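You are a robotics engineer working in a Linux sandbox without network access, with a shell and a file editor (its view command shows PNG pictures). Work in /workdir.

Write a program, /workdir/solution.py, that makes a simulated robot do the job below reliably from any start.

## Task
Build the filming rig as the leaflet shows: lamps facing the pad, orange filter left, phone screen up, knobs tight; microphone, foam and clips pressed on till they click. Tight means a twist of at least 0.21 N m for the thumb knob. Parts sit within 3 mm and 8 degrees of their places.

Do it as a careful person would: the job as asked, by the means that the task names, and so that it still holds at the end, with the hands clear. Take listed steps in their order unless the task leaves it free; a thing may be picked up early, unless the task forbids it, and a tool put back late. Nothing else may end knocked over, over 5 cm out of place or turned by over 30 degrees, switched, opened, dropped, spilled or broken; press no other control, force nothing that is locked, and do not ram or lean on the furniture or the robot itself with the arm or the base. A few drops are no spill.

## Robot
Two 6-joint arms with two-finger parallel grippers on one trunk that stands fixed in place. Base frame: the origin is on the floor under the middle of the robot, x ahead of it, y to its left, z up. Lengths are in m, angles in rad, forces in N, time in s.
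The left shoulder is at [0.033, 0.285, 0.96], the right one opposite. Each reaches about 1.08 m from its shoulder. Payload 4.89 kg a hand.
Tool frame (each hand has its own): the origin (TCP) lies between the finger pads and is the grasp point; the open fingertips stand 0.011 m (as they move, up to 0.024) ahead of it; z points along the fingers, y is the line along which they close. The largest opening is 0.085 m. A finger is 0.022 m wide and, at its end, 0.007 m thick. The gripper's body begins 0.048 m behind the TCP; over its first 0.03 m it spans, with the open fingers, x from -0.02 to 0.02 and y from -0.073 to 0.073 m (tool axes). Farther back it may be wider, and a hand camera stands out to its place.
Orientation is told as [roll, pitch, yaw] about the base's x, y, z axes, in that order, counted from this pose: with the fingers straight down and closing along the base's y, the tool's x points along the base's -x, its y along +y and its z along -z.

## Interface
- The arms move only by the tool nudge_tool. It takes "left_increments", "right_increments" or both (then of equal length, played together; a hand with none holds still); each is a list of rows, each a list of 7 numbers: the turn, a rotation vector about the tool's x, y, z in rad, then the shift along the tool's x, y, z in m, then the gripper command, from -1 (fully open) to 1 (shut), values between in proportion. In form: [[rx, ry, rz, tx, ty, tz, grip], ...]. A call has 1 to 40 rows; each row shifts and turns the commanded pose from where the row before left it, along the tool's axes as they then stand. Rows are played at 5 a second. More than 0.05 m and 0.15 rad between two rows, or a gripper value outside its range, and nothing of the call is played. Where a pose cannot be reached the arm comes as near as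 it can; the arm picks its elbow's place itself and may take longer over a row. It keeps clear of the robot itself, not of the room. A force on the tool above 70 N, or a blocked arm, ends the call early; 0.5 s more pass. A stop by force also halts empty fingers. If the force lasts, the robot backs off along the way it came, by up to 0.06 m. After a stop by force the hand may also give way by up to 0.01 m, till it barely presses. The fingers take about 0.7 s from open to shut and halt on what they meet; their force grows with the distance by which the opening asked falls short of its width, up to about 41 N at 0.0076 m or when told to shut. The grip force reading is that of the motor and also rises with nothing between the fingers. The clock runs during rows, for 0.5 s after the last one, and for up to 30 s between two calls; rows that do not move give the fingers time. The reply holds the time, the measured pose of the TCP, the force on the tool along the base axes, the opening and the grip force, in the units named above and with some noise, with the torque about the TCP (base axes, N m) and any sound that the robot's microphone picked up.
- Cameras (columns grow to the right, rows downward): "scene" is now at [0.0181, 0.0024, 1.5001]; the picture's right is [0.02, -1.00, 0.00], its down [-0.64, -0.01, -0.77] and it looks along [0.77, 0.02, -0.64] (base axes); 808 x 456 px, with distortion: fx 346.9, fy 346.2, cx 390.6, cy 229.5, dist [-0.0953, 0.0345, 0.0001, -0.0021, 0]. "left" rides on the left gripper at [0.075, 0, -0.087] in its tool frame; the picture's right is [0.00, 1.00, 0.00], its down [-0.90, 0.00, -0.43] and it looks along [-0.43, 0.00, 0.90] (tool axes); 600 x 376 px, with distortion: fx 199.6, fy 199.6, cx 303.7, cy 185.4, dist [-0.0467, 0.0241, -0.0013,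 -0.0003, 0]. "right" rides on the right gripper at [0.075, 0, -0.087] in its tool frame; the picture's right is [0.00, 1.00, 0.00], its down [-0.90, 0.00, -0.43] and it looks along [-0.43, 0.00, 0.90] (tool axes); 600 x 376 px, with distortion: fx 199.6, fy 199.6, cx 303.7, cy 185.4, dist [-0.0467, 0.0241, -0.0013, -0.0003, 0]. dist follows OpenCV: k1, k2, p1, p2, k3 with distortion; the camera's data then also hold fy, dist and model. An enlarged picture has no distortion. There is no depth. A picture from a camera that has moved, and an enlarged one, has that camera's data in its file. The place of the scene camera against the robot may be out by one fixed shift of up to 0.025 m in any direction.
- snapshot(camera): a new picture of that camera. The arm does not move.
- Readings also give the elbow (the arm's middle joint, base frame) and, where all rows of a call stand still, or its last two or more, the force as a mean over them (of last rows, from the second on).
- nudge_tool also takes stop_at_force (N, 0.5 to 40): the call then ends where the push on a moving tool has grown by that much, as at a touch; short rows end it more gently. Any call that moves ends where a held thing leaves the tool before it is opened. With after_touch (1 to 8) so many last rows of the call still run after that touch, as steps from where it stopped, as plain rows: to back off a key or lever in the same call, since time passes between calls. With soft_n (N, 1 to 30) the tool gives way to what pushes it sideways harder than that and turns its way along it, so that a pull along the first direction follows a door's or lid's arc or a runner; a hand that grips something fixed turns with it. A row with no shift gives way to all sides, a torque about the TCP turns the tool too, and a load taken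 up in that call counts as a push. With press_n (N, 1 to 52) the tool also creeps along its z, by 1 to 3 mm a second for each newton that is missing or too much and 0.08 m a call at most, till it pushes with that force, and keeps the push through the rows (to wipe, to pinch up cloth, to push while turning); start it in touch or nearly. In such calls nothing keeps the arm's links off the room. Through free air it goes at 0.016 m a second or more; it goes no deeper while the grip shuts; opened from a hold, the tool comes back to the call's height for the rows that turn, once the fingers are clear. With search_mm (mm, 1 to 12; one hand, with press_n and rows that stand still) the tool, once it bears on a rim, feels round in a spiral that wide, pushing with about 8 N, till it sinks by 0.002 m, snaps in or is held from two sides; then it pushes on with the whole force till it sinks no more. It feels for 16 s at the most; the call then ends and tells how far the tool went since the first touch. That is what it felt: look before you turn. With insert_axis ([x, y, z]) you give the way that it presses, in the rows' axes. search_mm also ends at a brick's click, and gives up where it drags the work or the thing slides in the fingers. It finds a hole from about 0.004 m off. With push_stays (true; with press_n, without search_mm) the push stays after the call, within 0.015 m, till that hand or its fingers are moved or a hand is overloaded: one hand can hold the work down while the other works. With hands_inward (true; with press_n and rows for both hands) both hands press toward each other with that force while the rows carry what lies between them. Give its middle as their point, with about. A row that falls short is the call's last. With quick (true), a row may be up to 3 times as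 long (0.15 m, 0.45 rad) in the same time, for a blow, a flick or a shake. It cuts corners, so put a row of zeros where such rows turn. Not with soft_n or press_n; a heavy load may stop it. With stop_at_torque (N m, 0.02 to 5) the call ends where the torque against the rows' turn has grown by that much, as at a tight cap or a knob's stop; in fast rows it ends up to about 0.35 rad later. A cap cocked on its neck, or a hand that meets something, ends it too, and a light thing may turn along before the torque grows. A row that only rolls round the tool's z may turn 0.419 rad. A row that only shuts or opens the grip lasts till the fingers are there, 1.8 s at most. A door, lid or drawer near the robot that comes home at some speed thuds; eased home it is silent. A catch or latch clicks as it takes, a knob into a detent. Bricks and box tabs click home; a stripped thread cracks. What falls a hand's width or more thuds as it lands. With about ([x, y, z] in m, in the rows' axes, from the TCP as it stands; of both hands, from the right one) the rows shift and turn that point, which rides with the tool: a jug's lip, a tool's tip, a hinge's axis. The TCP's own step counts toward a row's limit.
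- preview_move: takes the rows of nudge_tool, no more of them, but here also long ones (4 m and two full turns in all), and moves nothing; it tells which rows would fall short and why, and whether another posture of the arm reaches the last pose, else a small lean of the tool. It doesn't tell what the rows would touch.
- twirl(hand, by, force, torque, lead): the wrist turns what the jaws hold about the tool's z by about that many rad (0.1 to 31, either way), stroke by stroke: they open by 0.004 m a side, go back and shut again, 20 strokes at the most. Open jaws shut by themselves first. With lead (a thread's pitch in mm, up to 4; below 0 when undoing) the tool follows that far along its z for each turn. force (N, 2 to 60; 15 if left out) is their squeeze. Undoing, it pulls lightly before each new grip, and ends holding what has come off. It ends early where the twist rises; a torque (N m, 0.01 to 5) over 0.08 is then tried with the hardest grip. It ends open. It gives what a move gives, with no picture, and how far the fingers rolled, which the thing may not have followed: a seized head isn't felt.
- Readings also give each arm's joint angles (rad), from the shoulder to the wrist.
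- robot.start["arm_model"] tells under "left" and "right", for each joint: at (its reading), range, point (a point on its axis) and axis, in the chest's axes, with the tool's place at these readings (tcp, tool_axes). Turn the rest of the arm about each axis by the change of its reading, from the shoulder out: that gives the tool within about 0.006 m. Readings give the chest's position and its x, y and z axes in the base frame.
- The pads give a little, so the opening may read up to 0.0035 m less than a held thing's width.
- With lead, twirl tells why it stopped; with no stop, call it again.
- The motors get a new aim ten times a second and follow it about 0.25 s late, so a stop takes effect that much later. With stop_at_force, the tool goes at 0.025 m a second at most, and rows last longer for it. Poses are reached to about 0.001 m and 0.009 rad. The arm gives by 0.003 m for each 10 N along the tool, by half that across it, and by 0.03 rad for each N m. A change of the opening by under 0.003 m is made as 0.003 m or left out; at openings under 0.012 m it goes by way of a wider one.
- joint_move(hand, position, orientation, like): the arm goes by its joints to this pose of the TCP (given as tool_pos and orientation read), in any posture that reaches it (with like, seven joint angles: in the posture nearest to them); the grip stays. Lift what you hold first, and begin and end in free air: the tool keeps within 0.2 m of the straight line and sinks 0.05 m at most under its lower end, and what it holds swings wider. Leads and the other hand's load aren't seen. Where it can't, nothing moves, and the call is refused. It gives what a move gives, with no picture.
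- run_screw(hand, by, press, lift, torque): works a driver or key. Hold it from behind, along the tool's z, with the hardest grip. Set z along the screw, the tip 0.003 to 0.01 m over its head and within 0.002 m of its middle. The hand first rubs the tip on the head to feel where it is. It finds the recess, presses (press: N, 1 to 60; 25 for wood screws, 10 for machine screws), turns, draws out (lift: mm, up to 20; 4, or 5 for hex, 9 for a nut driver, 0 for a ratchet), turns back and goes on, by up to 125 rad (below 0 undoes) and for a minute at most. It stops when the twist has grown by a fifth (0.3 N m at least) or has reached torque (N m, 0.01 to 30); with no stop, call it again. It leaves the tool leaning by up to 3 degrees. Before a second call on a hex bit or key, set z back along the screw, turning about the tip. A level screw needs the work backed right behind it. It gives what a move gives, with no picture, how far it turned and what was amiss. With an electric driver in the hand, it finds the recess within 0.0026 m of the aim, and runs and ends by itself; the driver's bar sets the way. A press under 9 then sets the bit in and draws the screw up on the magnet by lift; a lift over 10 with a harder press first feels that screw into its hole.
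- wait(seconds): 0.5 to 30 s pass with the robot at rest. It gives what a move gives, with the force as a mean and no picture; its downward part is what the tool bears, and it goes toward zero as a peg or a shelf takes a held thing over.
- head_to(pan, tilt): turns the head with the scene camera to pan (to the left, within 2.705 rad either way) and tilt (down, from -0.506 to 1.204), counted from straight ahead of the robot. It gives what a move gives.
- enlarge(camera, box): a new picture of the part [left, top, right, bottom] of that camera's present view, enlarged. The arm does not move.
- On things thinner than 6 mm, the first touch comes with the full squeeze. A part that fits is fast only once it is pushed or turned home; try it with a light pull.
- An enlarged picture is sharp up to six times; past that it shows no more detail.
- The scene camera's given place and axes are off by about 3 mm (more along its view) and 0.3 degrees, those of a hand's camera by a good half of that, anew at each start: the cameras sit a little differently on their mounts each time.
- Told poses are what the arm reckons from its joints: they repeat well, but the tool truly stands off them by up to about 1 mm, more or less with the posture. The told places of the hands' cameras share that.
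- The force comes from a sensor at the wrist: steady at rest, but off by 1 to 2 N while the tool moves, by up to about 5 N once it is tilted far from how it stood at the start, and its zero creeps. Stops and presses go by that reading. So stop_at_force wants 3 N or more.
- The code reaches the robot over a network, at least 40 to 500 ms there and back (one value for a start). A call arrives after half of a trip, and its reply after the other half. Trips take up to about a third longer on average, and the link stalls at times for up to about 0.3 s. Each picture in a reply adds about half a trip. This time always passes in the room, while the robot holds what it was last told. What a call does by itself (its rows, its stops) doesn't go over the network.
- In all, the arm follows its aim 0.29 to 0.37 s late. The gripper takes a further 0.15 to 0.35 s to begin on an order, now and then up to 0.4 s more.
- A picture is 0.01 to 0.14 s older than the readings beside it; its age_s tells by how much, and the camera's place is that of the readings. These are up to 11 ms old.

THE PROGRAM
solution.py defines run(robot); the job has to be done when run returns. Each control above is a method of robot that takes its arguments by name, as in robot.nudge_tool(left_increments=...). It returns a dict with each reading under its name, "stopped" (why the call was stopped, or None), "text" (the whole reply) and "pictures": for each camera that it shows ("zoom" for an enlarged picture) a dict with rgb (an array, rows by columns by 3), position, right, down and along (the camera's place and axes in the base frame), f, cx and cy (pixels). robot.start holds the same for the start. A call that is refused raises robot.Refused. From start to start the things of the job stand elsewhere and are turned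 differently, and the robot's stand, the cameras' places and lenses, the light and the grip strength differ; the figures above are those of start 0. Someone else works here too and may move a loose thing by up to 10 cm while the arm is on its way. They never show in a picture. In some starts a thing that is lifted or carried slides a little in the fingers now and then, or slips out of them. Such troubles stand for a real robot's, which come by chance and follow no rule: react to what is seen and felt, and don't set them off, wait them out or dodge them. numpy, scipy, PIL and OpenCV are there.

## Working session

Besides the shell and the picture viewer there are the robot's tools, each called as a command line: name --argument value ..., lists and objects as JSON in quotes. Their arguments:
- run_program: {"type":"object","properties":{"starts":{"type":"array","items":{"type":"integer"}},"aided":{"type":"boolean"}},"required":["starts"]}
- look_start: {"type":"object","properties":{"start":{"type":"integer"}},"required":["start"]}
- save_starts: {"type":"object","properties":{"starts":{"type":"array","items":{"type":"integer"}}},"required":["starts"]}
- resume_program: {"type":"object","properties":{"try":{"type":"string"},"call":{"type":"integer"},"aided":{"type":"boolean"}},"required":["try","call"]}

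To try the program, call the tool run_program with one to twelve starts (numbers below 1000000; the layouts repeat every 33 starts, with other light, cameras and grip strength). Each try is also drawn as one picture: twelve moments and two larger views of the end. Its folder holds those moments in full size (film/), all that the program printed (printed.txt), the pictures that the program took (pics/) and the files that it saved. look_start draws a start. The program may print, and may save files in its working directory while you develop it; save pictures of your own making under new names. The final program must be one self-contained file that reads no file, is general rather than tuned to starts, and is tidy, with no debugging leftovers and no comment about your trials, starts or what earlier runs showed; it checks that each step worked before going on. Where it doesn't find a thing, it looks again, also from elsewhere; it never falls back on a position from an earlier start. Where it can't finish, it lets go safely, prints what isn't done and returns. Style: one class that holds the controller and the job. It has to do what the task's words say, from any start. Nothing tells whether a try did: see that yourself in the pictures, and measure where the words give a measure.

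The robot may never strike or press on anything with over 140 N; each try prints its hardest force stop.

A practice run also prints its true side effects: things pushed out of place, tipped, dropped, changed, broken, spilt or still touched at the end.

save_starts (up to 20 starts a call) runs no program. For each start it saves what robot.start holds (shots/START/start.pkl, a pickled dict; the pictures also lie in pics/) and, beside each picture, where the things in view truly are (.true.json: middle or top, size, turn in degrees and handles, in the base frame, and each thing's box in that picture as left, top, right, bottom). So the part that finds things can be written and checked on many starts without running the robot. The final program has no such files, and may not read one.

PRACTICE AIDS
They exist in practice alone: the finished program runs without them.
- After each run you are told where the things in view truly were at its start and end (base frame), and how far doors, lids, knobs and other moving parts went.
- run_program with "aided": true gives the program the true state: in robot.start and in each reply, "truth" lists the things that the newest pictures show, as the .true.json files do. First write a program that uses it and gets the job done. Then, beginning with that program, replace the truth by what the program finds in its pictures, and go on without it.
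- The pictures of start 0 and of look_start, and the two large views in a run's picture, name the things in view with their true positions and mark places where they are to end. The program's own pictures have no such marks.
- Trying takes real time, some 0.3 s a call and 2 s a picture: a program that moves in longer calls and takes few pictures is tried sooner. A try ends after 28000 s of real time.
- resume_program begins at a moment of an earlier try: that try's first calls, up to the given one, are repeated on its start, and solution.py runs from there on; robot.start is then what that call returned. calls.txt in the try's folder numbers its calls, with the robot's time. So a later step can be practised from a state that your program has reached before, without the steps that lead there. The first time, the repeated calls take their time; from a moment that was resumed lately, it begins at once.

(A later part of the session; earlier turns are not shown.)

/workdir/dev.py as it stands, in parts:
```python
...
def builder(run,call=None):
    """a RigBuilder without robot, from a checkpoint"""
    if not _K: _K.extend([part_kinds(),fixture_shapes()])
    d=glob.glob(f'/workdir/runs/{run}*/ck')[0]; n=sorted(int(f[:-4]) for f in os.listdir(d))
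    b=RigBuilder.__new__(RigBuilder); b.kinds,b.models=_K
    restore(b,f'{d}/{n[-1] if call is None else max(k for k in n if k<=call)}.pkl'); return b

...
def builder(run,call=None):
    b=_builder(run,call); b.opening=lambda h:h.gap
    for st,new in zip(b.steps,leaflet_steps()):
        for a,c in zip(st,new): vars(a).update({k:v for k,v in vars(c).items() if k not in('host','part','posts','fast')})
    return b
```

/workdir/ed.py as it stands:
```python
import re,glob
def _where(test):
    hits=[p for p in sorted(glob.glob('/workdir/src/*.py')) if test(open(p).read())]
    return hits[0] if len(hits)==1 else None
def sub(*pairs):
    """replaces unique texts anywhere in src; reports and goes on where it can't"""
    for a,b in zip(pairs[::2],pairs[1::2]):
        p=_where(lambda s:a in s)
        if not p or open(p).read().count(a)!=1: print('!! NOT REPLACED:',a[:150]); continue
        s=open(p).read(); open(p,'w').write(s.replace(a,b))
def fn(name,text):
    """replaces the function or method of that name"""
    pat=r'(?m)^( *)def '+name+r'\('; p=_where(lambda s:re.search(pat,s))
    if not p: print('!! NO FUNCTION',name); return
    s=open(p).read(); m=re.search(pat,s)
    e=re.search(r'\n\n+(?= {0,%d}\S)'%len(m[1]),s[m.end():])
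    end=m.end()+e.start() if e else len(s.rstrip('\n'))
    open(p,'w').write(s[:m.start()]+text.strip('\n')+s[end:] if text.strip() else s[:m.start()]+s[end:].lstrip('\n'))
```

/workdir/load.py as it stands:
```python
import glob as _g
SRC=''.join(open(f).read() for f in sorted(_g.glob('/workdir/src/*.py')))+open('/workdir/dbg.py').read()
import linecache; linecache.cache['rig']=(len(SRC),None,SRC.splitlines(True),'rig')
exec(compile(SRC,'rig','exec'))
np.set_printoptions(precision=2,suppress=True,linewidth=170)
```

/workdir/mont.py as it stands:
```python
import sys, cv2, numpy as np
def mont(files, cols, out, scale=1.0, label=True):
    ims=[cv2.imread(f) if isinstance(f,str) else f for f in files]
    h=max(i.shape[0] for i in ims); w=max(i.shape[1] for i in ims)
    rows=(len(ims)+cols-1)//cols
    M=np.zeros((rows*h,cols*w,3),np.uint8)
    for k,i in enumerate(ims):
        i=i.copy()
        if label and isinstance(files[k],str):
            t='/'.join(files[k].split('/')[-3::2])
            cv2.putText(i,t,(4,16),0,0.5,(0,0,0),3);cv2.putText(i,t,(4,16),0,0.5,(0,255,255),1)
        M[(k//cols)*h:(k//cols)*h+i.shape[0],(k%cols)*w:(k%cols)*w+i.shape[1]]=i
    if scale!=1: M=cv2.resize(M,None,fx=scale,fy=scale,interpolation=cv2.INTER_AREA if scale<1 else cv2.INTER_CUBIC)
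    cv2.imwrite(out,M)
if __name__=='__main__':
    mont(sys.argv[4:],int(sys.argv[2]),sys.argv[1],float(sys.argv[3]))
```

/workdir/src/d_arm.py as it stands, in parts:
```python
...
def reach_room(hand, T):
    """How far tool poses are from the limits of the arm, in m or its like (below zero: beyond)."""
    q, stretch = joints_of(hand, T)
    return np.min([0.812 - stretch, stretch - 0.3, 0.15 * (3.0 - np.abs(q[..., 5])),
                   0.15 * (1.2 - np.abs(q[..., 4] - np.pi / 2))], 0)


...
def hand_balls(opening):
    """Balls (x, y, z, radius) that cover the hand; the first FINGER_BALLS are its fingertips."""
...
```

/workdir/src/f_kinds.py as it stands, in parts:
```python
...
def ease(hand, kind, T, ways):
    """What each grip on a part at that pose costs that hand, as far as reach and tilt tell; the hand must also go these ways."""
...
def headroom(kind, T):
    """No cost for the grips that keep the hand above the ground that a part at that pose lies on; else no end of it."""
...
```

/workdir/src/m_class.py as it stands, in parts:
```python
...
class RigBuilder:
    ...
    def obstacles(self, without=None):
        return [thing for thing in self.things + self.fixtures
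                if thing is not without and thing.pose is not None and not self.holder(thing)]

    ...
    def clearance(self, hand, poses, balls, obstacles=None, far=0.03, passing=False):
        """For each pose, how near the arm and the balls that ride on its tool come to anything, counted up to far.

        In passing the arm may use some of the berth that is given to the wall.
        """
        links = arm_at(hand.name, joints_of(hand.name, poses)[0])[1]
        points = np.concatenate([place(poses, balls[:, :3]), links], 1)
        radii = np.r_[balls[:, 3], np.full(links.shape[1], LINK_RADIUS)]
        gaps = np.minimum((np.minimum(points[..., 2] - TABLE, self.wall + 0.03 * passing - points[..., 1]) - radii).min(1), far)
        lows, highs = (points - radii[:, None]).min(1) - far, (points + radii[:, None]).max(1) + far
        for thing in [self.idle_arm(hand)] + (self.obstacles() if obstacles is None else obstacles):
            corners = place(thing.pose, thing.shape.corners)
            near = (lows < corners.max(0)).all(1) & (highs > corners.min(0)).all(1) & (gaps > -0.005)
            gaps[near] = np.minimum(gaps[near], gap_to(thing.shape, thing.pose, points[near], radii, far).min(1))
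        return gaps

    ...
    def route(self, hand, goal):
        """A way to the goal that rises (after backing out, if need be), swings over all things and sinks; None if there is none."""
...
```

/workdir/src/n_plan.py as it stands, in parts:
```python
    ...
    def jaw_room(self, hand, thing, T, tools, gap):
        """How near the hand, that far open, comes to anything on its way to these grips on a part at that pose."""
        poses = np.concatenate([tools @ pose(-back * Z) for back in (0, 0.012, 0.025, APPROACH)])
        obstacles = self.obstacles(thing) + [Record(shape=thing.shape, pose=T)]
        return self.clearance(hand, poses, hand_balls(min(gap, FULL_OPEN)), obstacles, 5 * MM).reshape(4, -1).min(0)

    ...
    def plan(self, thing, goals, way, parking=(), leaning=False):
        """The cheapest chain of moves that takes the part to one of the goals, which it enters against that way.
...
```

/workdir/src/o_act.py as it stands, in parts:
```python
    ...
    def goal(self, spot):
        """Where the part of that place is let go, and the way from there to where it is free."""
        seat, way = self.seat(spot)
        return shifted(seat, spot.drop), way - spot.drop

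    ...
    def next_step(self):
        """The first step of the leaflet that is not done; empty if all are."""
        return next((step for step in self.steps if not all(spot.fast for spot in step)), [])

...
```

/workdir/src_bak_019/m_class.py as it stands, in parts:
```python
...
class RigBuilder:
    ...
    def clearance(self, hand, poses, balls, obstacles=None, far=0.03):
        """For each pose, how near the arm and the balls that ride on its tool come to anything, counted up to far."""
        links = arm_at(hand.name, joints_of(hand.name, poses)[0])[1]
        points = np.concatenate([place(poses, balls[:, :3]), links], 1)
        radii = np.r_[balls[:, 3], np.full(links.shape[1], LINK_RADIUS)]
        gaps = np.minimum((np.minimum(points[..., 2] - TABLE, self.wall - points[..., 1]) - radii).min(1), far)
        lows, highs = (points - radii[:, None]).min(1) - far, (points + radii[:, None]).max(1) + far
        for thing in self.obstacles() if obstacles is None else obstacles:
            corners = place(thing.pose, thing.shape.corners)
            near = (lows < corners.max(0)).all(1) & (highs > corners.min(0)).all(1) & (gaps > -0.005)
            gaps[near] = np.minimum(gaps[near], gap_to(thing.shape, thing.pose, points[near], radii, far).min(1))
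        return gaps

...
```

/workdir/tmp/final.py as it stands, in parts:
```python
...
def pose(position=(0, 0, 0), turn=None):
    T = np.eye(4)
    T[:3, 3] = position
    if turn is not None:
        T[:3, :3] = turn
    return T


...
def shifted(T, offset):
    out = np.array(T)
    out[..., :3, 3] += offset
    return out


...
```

```bash
cd /workdir; export OMP_NUM_THREADS=1 PYTHONPATH=.:$PYTHONPATH; cat > tmp/t1.py <<'E'
from dev import *
load.log=lambda *a:print(*a); load.show=lambda *a:None
np.set_printoptions(precision=3,suppress=True,linewidth=200)
b=builder('029_start24',403)
th=b.things[1]; kind=th.kind; h=b.hands['left']; T=th.pose
print(b.fixtures[0].pose, b.middle)
for s in b.fixtures[0].shape.solids: print(np.round(1000*s.min(0),1),np.round(1000*s.max(0),1))
print('bridge in tray', inv(b.fixtures[0].pose)@T)
ways=[0*Z,LIFT*Z]
e=ease(h.name,kind,T,ways)+headroom(kind,T); ok=np.isfinite(e)
for w in np.unique(kind.widths):
    l,g=np.nonzero(ok&(kind.widths==w))
    if not len(l): continue
    tools=T@kind.grips[l,g]
    poses=np.concatenate([shifted(tools,x) for x in ways])
    shut=b.clearance(h,poses,hand_balls(w),b.obstacles(th),5*MM).reshape(2,-1).min(0)
    shut0=b.clearance(h,poses,hand_balls(w),[],5*MM).reshape(2,-1).min(0)
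    narrow=b.jaw_room(h,th,T,tools,w+7*MM)
    above=b.clearance(h,shifted(tools,0.2*Z),hand_balls(w),[],passing=True)
    rr=reach_room(h.name,tools@pose(-APPROACH*Z))
    print(w,len(l),'shut',(shut>.9*MM).sum(),'shut0',(shut0>.9*MM).sum(),shut0.max(),'narrow',(narrow>.9*MM).sum(),'above',(above>.02).sum(),above.max(),'rr',(rr>.002).sum())
    i=np.argsort(-shut0)[:5]
    for k in i: print('   ',tools[k,:3,2],shut[k],shut0[k],narrow[k],above[k],rr[k], e[l[k],g[k]])
E
python tmp/t1.py
```

```text
[[ 1.     0.001 -0.     0.779]
 [-0.001  1.    -0.     0.415]
 [ 0.     0.     1.     0.74 ]
 [ 0.     0.     0.     1.   ]] [0.779 0.109 0.74 ]
[-155. -140.    0.] [155. 140.   8.]
[-101.   91.    8.] [-89. 109.  18.]
[89. 91.  8.] [101. 109.  18.]
[ 103.5 -116.5    8. ] [136.5 -83.5  24. ]
[-57.5 -22.5   8. ] [-12.5  -7.5  20. ]
bridge in tray [[ 0.998  0.05  -0.024  0.04 ]
 [-0.044  0.977  0.21   0.116]
 [ 0.034 -0.208  0.978  0.014]
 [ 0.     0.     0.     1.   ]]
0.010400000000000001 306 shut 0 shut0 0 -0.014145652318467372 narrow 0 above 0 0.015854347681532655 rr 268
    [ 0.723 -0.18  -0.667] -0.014145652318467372 -0.014145652318467372 -0.015807625479719534 0.015854347681532655 0.10012650393446759 1.0059323493265107
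    [ 0.723 -0.18  -0.667] -0.014145652318467483 -0.014145652318467483 -0.015807625479719534 0.015854347681532655 0.019705016957240074 1.1344826748940724
    [ 0.723 -0.18  -0.667] -0.014215840371663402 -0.014215840371663402 -0.015846240843381543 0.015784159628336625 0.09999066553931207 1.0600539148271504
    [ 0.723 -0.18  -0.667] -0.014215840371663513 -0.014215840371663513 -0.015846240843381543 0.015784159628336625 0.019898248344340286 1.1865705413307215
    [ 0.723 -0.18  -0.667] -0.014285064560531968 -0.014285064560531968 -0.015883702980907854 0.01571493543946806 0.09985446968641261 1.1325052116588283
0.026000000000000002 334 shut 0 shut0 0 -0.019992895858342907 narrow 0 above 0 0.01341571249994239 rr 334
    [ 0.723 -0.18  -0.667] -0.019992895858342907 -0.019992895858342907 -0.019992895858342796 0.01000710414165723 0.060091535086332526 3.351772088936567
    [ 0.723 -0.18  -0.667] -0.019992895858342907 -0.019992895858342907 -0.019992895858342907 0.01000710414165712 0.045313710882179815 3.351772088936567
    [ 0.723 -0.18  -0.667] -0.020052096914030926 -0.020052096914030926 -0.020052096914030926 0.009947903085969101 0.061246339711058306 3.086670516614851
    [ 0.723 -0.18  -0.667] -0.020052096914031037 -0.020052096914031037 -0.020052096914031037 0.00994790308596899 0.04499929437389296 3.086670516614851
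    [ 0.877 -0.144 -0.459] -0.021276251913050548 -0.021276251913050548 -0.021276251913050548 0.01341571249994239 0.022420822895101323 3.6158634062224153
0.0628 68 shut 0 shut0 0 -0.03569435961872497 narrow 0 above 0 -0.005694359618725053 rr 60
    [ 0.723 -0.18  -0.667] -0.03569435961872497 -0.03569435961872497 -0.03713258539150249 -0.005694359618725053 0.09717401381885207 1.4066805908857976
    [ 0.723 -0.18  -0.667] -0.03569435961872497 -0.03569435961872497 -0.037132585391502715 -0.005694359618725053 0.02398944663438456 1.4853538218600537
    [ 0.723 -0.18  -0.667] -0.03575677114015979 -0.03575677114015979 -0.037164184482125606 -0.0057567711401597665 0.024186722974075512 1.7483607133947192
    [ 0.723 -0.18  -0.667] -0.03575677114015979 -0.03575677114015979 -0.037164184482125495 -0.0057567711401597665 0.09704104896906854 1.671774284376299
    [ 0.52  -0.204 -0.83 ] -0.03984605797424129 -0.03984605797424129 -0.04405112313778531 -0.009846057974241262 0.11401500743643717 1.2451039929062353
```

```bash
cd /workdir; export OMP_NUM_THREADS=1 PYTHONPATH=.:$PYTHONPATH; ls runs/029_start24/film; python mont.py tmp/m.png 3 0.7 shots/24/pics/000_scene.png shots/1/pics/000_scene.png shots/2/pics/000_scene.png shots/3/pics/000_scene.png shots/4/pics/000_scene.png shots/5/pics/000_scene.png shots/6/pics/000_scene.png shots/7/pics/000_scene.png shots/8/pics/000_scene.png
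```

```text
00_0s.png
01_54s.png
02_85s.png
03_159s.png
04_224s.png
05_287s.png
06_401s.png
07_499s.png
08_696s.png
09_965s.png
10_1095s.png
11_1262s.png
```

View /workdir/tmp/m.png

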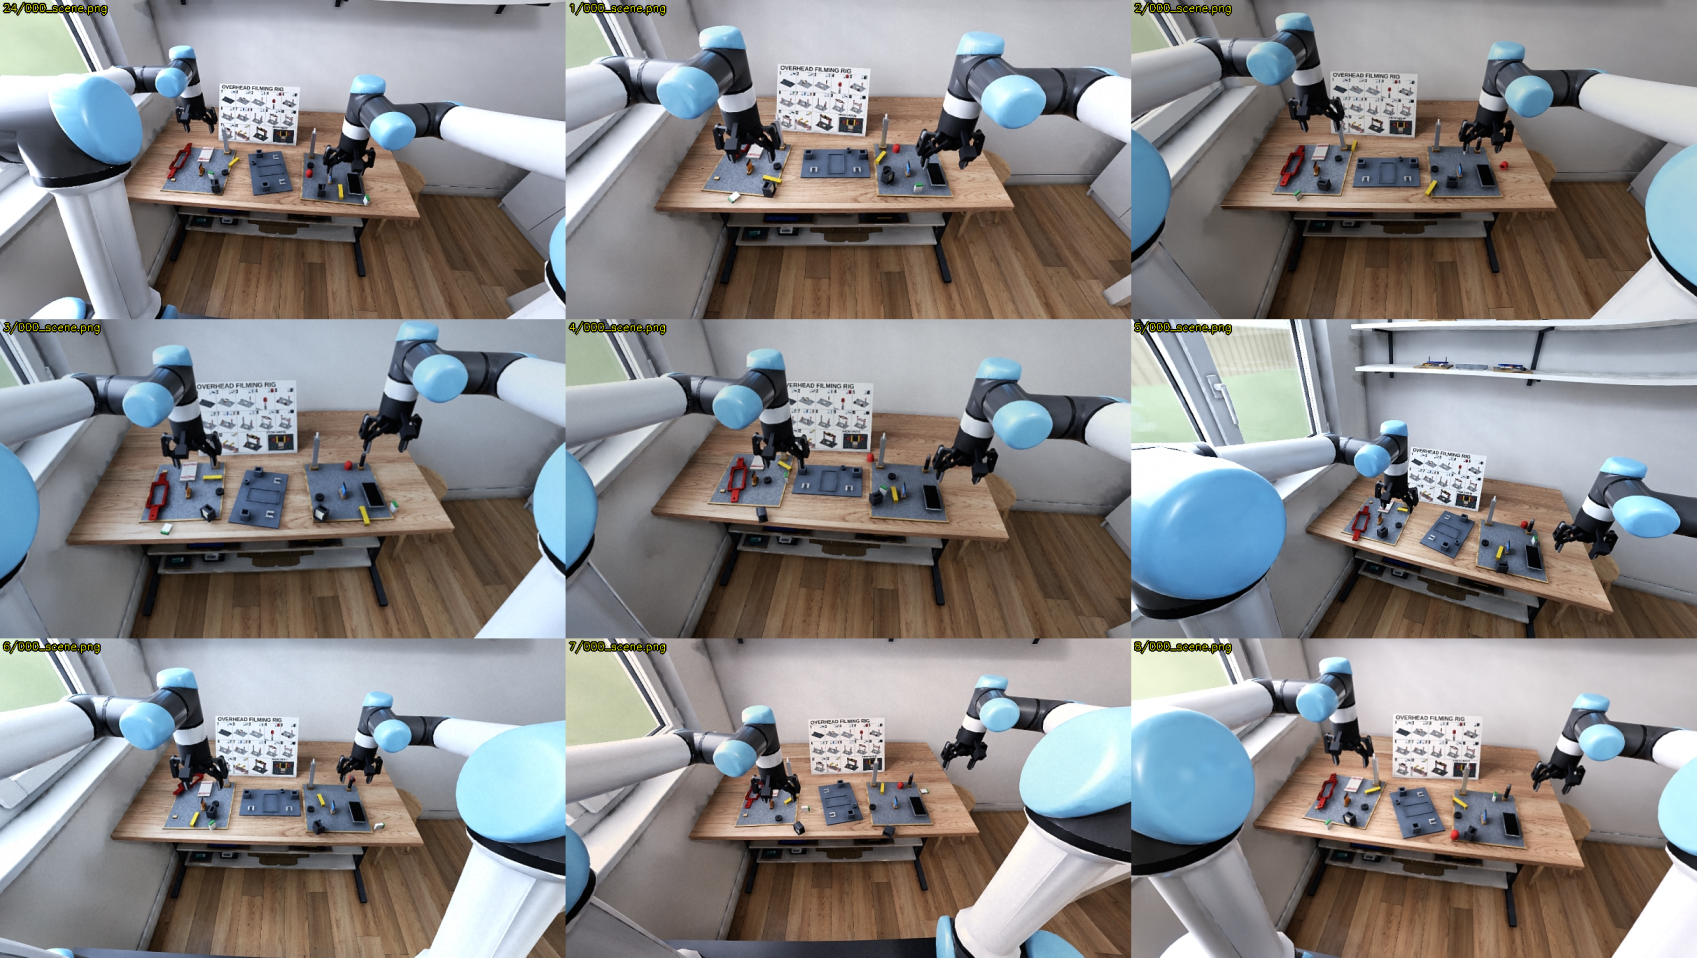

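```bash
cd /workdir; export OMP_NUM_THREADS=1 PYTHONPATH=.:$PYTHONPATH; cp -r src src_bak_029; cat > tmp/e.py <<'E'
from ed import *
sub('src/m_class.py','''        In passing the arm may use some of the berth that is given to the wall.
        """
''','''        In passing, and after mishaps, the arm may use some of the berth that is given to the wall.
        """
        wall = self.wall + 0.03 * passing + 0.012 * min(self.mishaps, 3)
''','self.wall + 0.03 * passing - points[..., 1]','wall - points[..., 1]')
E
python tmp/e.py; cat > tmp/t1.py <<'E'
from dev import *
load.log=lambda *a:print(*a); load.show=lambda *a:None
np.set_printoptions(precision=3,suppress=True,linewidth=200)
b=builder('029_start24',403)
th=b.things[1]
spot=b.next_step()[0]; seat,way=b.goal(spot)
for m in range(5):
    b.mishaps=m
    c,mv=b.plan(th,[(seat,0)],way); print(m,c,mv and (mv.width,(th.pose@mv.grip)[:3,2], b.route(mv.hand,th.pose@mv.grip@pose(-APPROACH*Z)) is not None))
E
python tmp/t1.py; python sm.py 029 170 14
```

```text
!! NOT REPLACED: src/m_class.py
!! NOT REPLACED:         In passing, and after mishaps, the arm may use some of the berth that is given to the wall.
        """
        wall = self.wall + 0.03 * pass
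0 inf None
1 inf None
2 inf None
3 inf None
4 inf None
== 029_start19 results 40 | 875 2196  1289 cpu 158 MB 415 | The rig is built.
   42 [pad] PLAN pad 1.36 left True tilt [0.16 0. ] w 58.20
   69 [pad] IN short 2.8 off [ 0.2 -0.2 2.8]
   77 [microphone] PLAN microphone 0.42 right True tilt [14.88 15.05] w 17.80
   97 [microphone] IN short 14.4 off [ 0.8 0.5 14.4]
   108 [foam] PLAN foam 0.14 left True tilt [0.25 0.3 ] w 30.00
   137 [right lamp] PLAN right lamp 0.16 left True tilt [0.36 0.17] w 39.70
   147 [right lamp] play left 38 F [-0.7 0.5 -0.5] open 0.0 stopped=stopped in row 6 (left hand): the held thing left the tool; the commanded pose is now the measured one
   148 [right lamp] TROUBLE it slipped out of the fingers
   184 [right lamp] stock blue filter at [ 745. -131. 774.] up [ 0. -0. 1.] low 748.0 d [0. 0. 0.] r [0. 0. 0.]
   184 [right lamp] stock lamp at [684. 362. 772.] up [0. 0. 1.] low 747.9 
   188 [right lamp] PLAN right lamp 0.18 left True tilt [0.33 0.17] w 39.70
   218 [left lamp 2.27] PLAN left lamp 2.27 left True tilt [30.33 59.96] w 32.30
   250 [left battery] PLAN left battery 0.62 left True tilt [0.38 0.27] w 10.80
   277 [right battery ] PLAN right battery 3.02 right True tilt [60.01 30.01] w 26.70
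   ... 28 more
== 029_start20 results 36 | 759 1982  1157 cpu 148 MB 375 | The rig is built.
   42 [pad] PLAN pad 1.04 left True tilt [1.79 0. ] w 58.20
   45 [pad] pick pad left gap 78.2 support 0.94 d [2.8 0.6 0.3] r [-0.2 -0.1 0. ]
   60 [pad] IN short 2.7 off [ 0.1 -0.2 2.7]
   68 [microphone] PLAN microphone 0.24 right True tilt [14.92 15. ] w 17.80
   83 [microphone] hold [0.94 0.89 0.91 0.83 0.86 0.75 0.94] d [ 2.8 0.1 -2.3] r [-0.2 0.6 0.1] open 17.9 4 SLID
   104 [foam] PLAN foam 1.63 right True tilt [60.08 29.77] w 30.00
   107 [foam] pick foam right gap 37.0 support 0.17 d [-3.1 1.6 0. ] r [-0. 0. -0.]
   107 [foam] TROUBLE it is not where it was
   142 [foam] base 0.67 d [ 0.4 -0.4 -0. ] r [-0. -0. 0.2] at [811. 59. 761.] up [-0. 0. 1.] low 741.0
   142 [foam] RESULT microphone 2 0.72 [-1.76 2.04 1.17] 0.0 deg
   142 [foam] stock blue filter at [ 742. -230. 774.] up [ 0. -0. 1.] low 748.0 d [0. 0. 0.] r [0. 0. 0.]
   142 [foam] stock foam at [ 866. -429. 755.] up [1. 0. 0.] low 740.0 d [-23.4 -12.3 0.4] r [ 0.3 -0.3 -37.6]
   147 [foam] PLAN foam 1.69 right True tilt [45.94 44.94] w 30.00
   154 [foam] play right 1 F [-3. 2.5 -3.4] open 26.0 stopped=stopped in row 1 (right hand): the held thing left the tool; the commanded pose is now the measured one
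   ... 25 more
== 029_start23 results 38 | 870 2050  1219 cpu 136 MB 391 | The rig is built.
   42 [pad] PLAN pad 0.89 left True tilt [0.15 0.01] w 58.20
   65 [pad] IN short 2.4 off [-0.4 -0. 2.4]
   73 [microphone] PLAN microphone 0.33 right True tilt [14.89 15.03] w 17.80
   88 [microphone] hold [0.92 0.87 0.87 0.92 0.9 0.8 0.81] d [-1.3 -0. 1.8] r [ 0.1 1.6 -0. ] open 17.7 4 SLID
   116 [foam] PLAN foam 1.55 left True tilt [46.02 44.75] w 30.00
   127 [foam] hold [1. 0.72 0.87 1. 0.98 0.69 0.78] d [-1.5 -0. 2.8] r [ 0.2 -0.3 -0.1] open 25.7 1 SLID
   143 [right lamp] PLAN right lamp 0.12 left True tilt [15.17 14.97] w 39.70
   177 [left lamp 2.02] PLAN left lamp 2.02 left True tilt [60.06 29.98] w 32.30
   210 [left battery] PLAN left battery 0.62 right True tilt [0.57 0.28] w 10.80
   234 [left battery] IN short 22.7 off [-0.1 0.8 22.7]
   249 [right battery] PLAN right battery 1.05 left True tilt [14.81 15.2 ] w 10.80
   278 [orange filter] PLAN orange filter 0.82 left True tilt [2.19 0.21] w 34.90
   288 [orange filter] hold [1. 0.58 1. 0.99 0.77 1. 1. ] d [ 0.8 0.7 -0.7] r [-1.6 3.4 0.2] open 35.2 1 SLID
   307 [blue filter] PLAN blue filter 1.22 right True tilt [14.81 15.4 ] w 34.90
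   ... 23 more
== 029_start24 results 35 | 509 1262  774 cpu 166 MB 393 | Not done, as no grip serves: bridge, left knob, right knob, phone, left clip, right clip.
   42 [pad] PLAN pad 0.88 left True tilt [0.29 0.01] w 58.20
   62 [pad] IN short 2.0 off [-0.3 -0.6 2. ]
   70 [microphone] PLAN microphone 0.39 right True tilt [14.93 15. ] w 17.80
   82 [microphone] host base 2 support 0.91 d [-0.66 2.57 -0.58] r [-0.03 0.09 0.25] lean [0.09 0.03]
   89 [microphone] IN short 13.9 off [ 1.1 -0.1 13.9]
   100 [foam] PLAN foam 0.23 left True tilt [0.52 0.63] w 30.00
   116 [foam] host microphone 2 support 0.93 d [ 1.72 -2.62 0.37] r [-0.07 0.1 -0. ] lean [-0.48 -0.19]
   131 [left lamp] PLAN left lamp 0.08 left True tilt [0.4 0.09] w 39.70
   145 [left lamp] host base 2 support 0.68 d [ 1.08 -2.81 0.19] r [-0.05 -0.05 -0.29] lean [0.04 0.08]
   162 [right lamp] PLAN right lamp 0.12 left True tilt [15.04 14.95] w 39.70
   191 [left battery] PLAN left battery 0.62 right True tilt [0.25 0.17] w 10.80
   210 [left battery] IN short 22.8 off [ 0.3 0.8 22.8]
   214 [left battery] RESULT left battery 1 1.00 [ 0.18 -6.19 -1.17] 0.8 deg
   231 [right battery] PLAN right battery 0.77 left True tilt [0.11 0.28] w 10.80
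   ... 26 more
== 029_start25 results 35 | 728 1872  1018 cpu 121 MB 403 | The rig is built.
   42 [pad] PLAN pad 0.90 left True tilt [0.25 0. ] w 58.20
   65 [pad] IN short 3.0 off [0.6 0.4 3. ]
   73 [microphone] PLAN microphone 0.23 right True tilt [14.83 14.94] w 17.80
   82 [microphone] hold [0.95 0.85 0.92 0.81 0.9 0.95 0.88] d [ 3. 0.1 -2.2] r [-0.6 -0.3 -0. ] open 18.0 1 SLID
   94 [microphone] IN short 17.0 off [-1. 0.2 17. ]
   105 [foam] PLAN foam 0.44 right True tilt [15.55 14.88] w 30.00
   133 [left lamp] PLAN left lamp 0.08 left True tilt [0.54 0.15] w 39.70
   166 [right lamp] PLAN right lamp 0.12 left True tilt [14.62 14.85] w 39.70
   194 [left battery] PLAN left battery 0.62 left True tilt [0.72 0.35] w 10.80
   203 [left battery] hold [1. 0.88 1. 0.93 1. 0.99 0.7 ] d [0.1 0.3 2.9] r [-1.7 1.4 -0. ] open 11.2 1 SLID
   218 [right battery] PLAN right battery 0.69 left True tilt [0.31 0.11] w 10.80
   244 [orange filter] PLAN orange filter 0.82 left True tilt [1.81 0.28] w 34.90
   272 [blue filter] PLAN blue filter 1.21 right True tilt [14.75 14.83] w 34.90
   300 [right upright] PLAN right upright 0.05 left True tilt [0.19 0.23] w 19.70
   ... 11 more
== 029_start27 results 38 | 808 2037  1159 cpu 137 MB 363 | The rig is built.
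   42 [pad] PLAN pad 0.99 left True tilt [0.83 0. ] w 58.20
   62 [pad] IN short 3.2 off [0.3 0.4 3.2]
   70 [microphone] PLAN microphone 0.23 right True tilt [0.26 0.03] w 17.80
   87 [microphone] host base 2 support 0.86 d [-2.81 0.63 -0.2 ] r [0.01 0.09 0.16] lean [0.12 0. ]
   101 [microphone] IN short 14.4 off [ 0.1 1.4 14.4]
   112 [foam] PLAN foam 0.44 right True tilt [14.55 14.75] w 30.00
   148 [left lamp] PLAN left lamp 0.08 left True tilt [0.14 0.26] w 39.70
   160 [left lamp] host base 2 support 0.88 d [ 2.88 -0.65 -0.23] r [-0.09 -0.05 -0.14] lean [ 0.15 -0.07]
   176 [right lamp] PLAN right lamp 0.08 left True tilt [0.32 0.17] w 39.70
   207 [right battery] PLAN right battery 0.62 right True tilt [0.26 0.1 ] w 10.80
   239 [left battery] PLAN left battery 0.97 left True tilt [15.05 14.86] w 10.80
   268 [orange filter] PLAN orange filter 0.82 left True tilt [0.24 0.43] w 34.90
   282 [orange filter] hold [1. 0.75 0.94 1. 0.99 0.97 0.83] d [0.6 0.3 4.1] r [-0.4 -0.5 0. ] open 34.8 4 SLID
   309 [blue filter] PLAN blue filter 0.82 right True tilt [0.5 0.11] w 34.90
   ... 27 more
== 029_start28 results 35 | 819 2020  1163 cpu 136 MB 379 | The rig is built.
   42 [pad] PLAN pad 0.95 left True tilt [0.25 0. ] w 58.20
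   62 [pad] IN short 3.0 off [ 0.4 -0.2 3. ]
   70 [microphone] PLAN microphone 0.30 right True tilt [14.69 15.04] w 17.80
   94 [microphone] IN short 5.3 off [ 1.6 -0.1 5.3]
   105 [foam] PLAN foam 0.57 right True tilt [14.41 14.44] w 30.00
   115 [foam] play right 1 F [-0.3 0. 1.5] open 25.7 stopped=stopped in row 1 (right hand): the held thing left the tool; the commanded pose is now the measured one
   122 [foam] host microphone 2 support 0.94 d [ 2.82 0.09 -0.12] r [ 0.14 -0.13 0.01] lean [0.24 0.38]
   140 [left lamp] PLAN left lamp 0.08 left True tilt [0.43 0.06] w 39.70
   155 [left lamp] host base 2 support 0.80 d [ 2.9 0.28 -0.32] r [-0.03 -0.02 -0.11] lean [0.02 0.07]
   170 [right lamp] PLAN right lamp 0.12 left True tilt [14.99 14.96] w 39.70
   204 [left battery] PLAN left battery 0.97 right True tilt [14.96 14.99] w 10.80
   228 [left battery] RESULT left battery 1 1.00 [-0.45 0.38 1.69] 0.5 deg
   233 [right battery ] PLAN right battery 5.90 left False tilt [0.56 0. ] w 26.70
   246 [right battery ] PUT off [ 0.9 -0.8 0.3] r [0.2 0. 0. ] F [0.1 0.6 1.1]
   ... 18 more
== 029_start30 results 37 | 790 2009  1151 cpu 150 MB 447 | The rig is built.
   44 [pad] PLAN pad 0.87 left True tilt [0.15 0. ] w 58.20
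   66 [pad] IN short 3.1 off [-0.2 -0.1 3.1]
   74 [microphone] PLAN microphone 0.00 right True tilt [0.17 0.02] w 17.80
   101 [foam] PLAN foam 0.22 right True tilt [0.21 0.11] w 30.00
   111 [foam] play right 1 F [0.1 0.7 0.7] open 26.4 stopped=stopped in row 1 (right hand): the held thing left the tool; the commanded pose is now the measured one
   114 [foam] hold [0.87 0.39 0.23 0.42 0.82 0.59 0.87] d [10. 0.2 2.2] r [-0.9 4.4 0.2] open 24.9 1 SLID
   120 [foam] hold [0.64 0.44 0.35 0.41 0.43 0.46 0.45 0.35 0.55 0.04 0.29 0. ] d [-0. -0. 0.] r [-0. 0.1 0. ] open 24.9 4 
   121 [foam] TROUBLE it slipped out of the fingers
   157 [foam] stock orange filter at [761. 292. 774.] up [-0. -0. 1.] low 748.0 d [0. 0. 0.] r [0. 0. 0.]
   157 [foam] stock foam at [ 743. -193. 765.] up [-0. -0. 1.] low 748.0 
   161 [foam] PLAN foam 0.22 right True tilt [0.2 0.04] w 30.00
   168 [foam] play right 1 F [0.4 0.6 0.2] open 26.7 stopped=stopped in row 1 (right hand): the held thing left the tool; the commanded pose is now the measured one
   170 [foam] play right 9 F [-0.2 0.6 0.3] open 26.4 stopped=stopped in row 4 (right hand): the held thing left the tool; the commanded pose is now the measured one
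   171 [foam] TROUBLE it slipped in the fingers
   ... 24 more
```

```bash
cd /workdir; export OMP_NUM_THREADS=1 PYTHONPATH=.:$PYTHONPATH; cat ed.py; sed -i "s#sub('src/m_class.py',#sub(#" tmp/e.py; diff -r src src_bak_029; python tmp/e.py; diff -r src src_bak_029; python tmp/t1.py; grep -h "TROUBLE" logs/029_*.log | cut -c12-100 | sort | uniq -c; grep -A1 "stroke done" logs/029_start23.log | grep -B1 borne | tail -60 | grep -v "^--" | grep -A1 True | cut -c1-200
```

```text
import re,glob
def _where(test):
    hits=[p for p in sorted(glob.glob('/workdir/src/*.py')) if test(open(p).read())]
    return hits[0] if len(hits)==1 else None
def sub(*pairs):
    """replaces unique texts anywhere in src; reports and goes on where it can't"""
    for a,b in zip(pairs[::2],pairs[1::2]):
        p=_where(lambda s:a in s)
        if not p or open(p).read().count(a)!=1: print('!! NOT REPLACED:',a[:150]); continue
        s=open(p).read(); open(p,'w').write(s.replace(a,b))
def fn(name,text):
    """replaces the function or method of that name"""
    pat=r'(?m)^( *)def '+name+r'\('; p=_where(lambda s:re.search(pat,s))
    if not p: print('!! NO FUNCTION',name); return
    s=open(p).read(); m=re.search(pat,s)
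    e=re.search(r'\n\n+(?= {0,%d}\S)'%len(m[1]),s[m.end():])
    end=m.end()+e.start() if e else len(s.rstrip('\n'))
    open(p,'w').write(s[:m.start()]+text.strip('\n')+s[end:] if text.strip() else s[:m.start()]+s[end:].lstrip('\n'))
diff -r src/m_class.py src_bak_029/m_class.py
117c117
<         In passing, and after mishaps, the arm may use some of the berth that is given to the wall.
---
>         In passing the arm may use some of the berth that is given to the wall.
119d118
<         wall = self.wall + 0.03 * passing + 0.012 * min(self.mishaps, 3)
123c122
<         gaps = np.minimum((np.minimum(points[..., 2] - TABLE, wall - points[..., 1]) - radii).min(1), far)
---
>         gaps = np.minimum((np.minimum(points[..., 2] - TABLE, self.wall + 0.03 * passing - points[..., 1]) - radii).min(1), far)
0 inf None
1 inf None
2 1.992812838077545 (np.float64(0.010400000000000001), array([ 0.52 , -0.204, -0.83 ]), True)
3 1.303562190055847 (np.float64(0.010400000000000001), array([ 0.024, -0.21 , -0.978]), True)
4 1.303562190055847 (np.float64(0.010400000000000001), array([ 0.024, -0.21 , -0.978]), True)
      2 TROUBLE it does not sit in its place
      1 TROUBLE it gives no click
      1 TROUBLE it is not where it was
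      1 TROUBLE it slipped in the fingers
      2 TROUBLE it slipped out of the fingers
      9 TROUBLE no grip serves
```

```bash
cd /workdir; grep -h -E "stroke done.*True|RESULT (bridge|.*knob|phone)" -A1 logs/029_start23.log | grep -E "True|borne|RESULT" | tail -30 | cut -c1-220; grep -E "TROUBLE" logs/029_start*.log | grep -E "sit|click"
```

```text
 455  1026 RESULT bridge 1 0.85 [ 0.15 -0.   -0.17] 0.2 deg
 488  1087 RESULT left knob 1 1.00 [0.34 0.19 0.28] 0.1 deg
 566  1332   stroke done 21.6 True [0.   0.06 0.07 0.08 0.1  0.1  0.16 0.18 0.23 0.34 0.34] open 31.6
 596  1398 RESULT right knob 1 1.00 [ 0.86 -0.32  0.  ] 0.1 deg
 724  1711   stroke done 3.6 True [0.   0.1  0.15 0.25 0.2  0.29 0.3  0.28 0.33 0.39] open 32.0
 754  1801 RESULT phone 1 1.00 [ 2.09 -0.65  3.  ] 2.8 deg
 761  1819 RESULT phone 3 0.92 [ 2.83 -0.03  3.5 ] 2.5 deg
 792  1873 RESULT phone 1 0.92 [0.54 0.44 1.45] 0.2 deg
 868  2039 RESULT bridge 2 0.91 [-0.47  0.67 -0.41] 0.1 deg
 868  2039 RESULT left knob 2 0.99 [-0.12  0.33 -0.21] 0.3 deg
 868  2039 RESULT right knob 2 0.94 [-0.04 -0.22 -0.59] 0.3 deg
 868  2039 RESULT phone 2 0.87 [ 0.18  0.95 -0.71] 0.3 deg
 868  2039 RESULT left clip 2 0.94 [-0.2   0.16  0.46] 0.3 deg
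logs/029_start19.log: 789  1989 TROUBLE it gives no click
logs/029_start23.log: 761  1819 TROUBLE it does not sit in its place
logs/029_start27.log: 707  1805 TROUBLE it does not sit in its place
```

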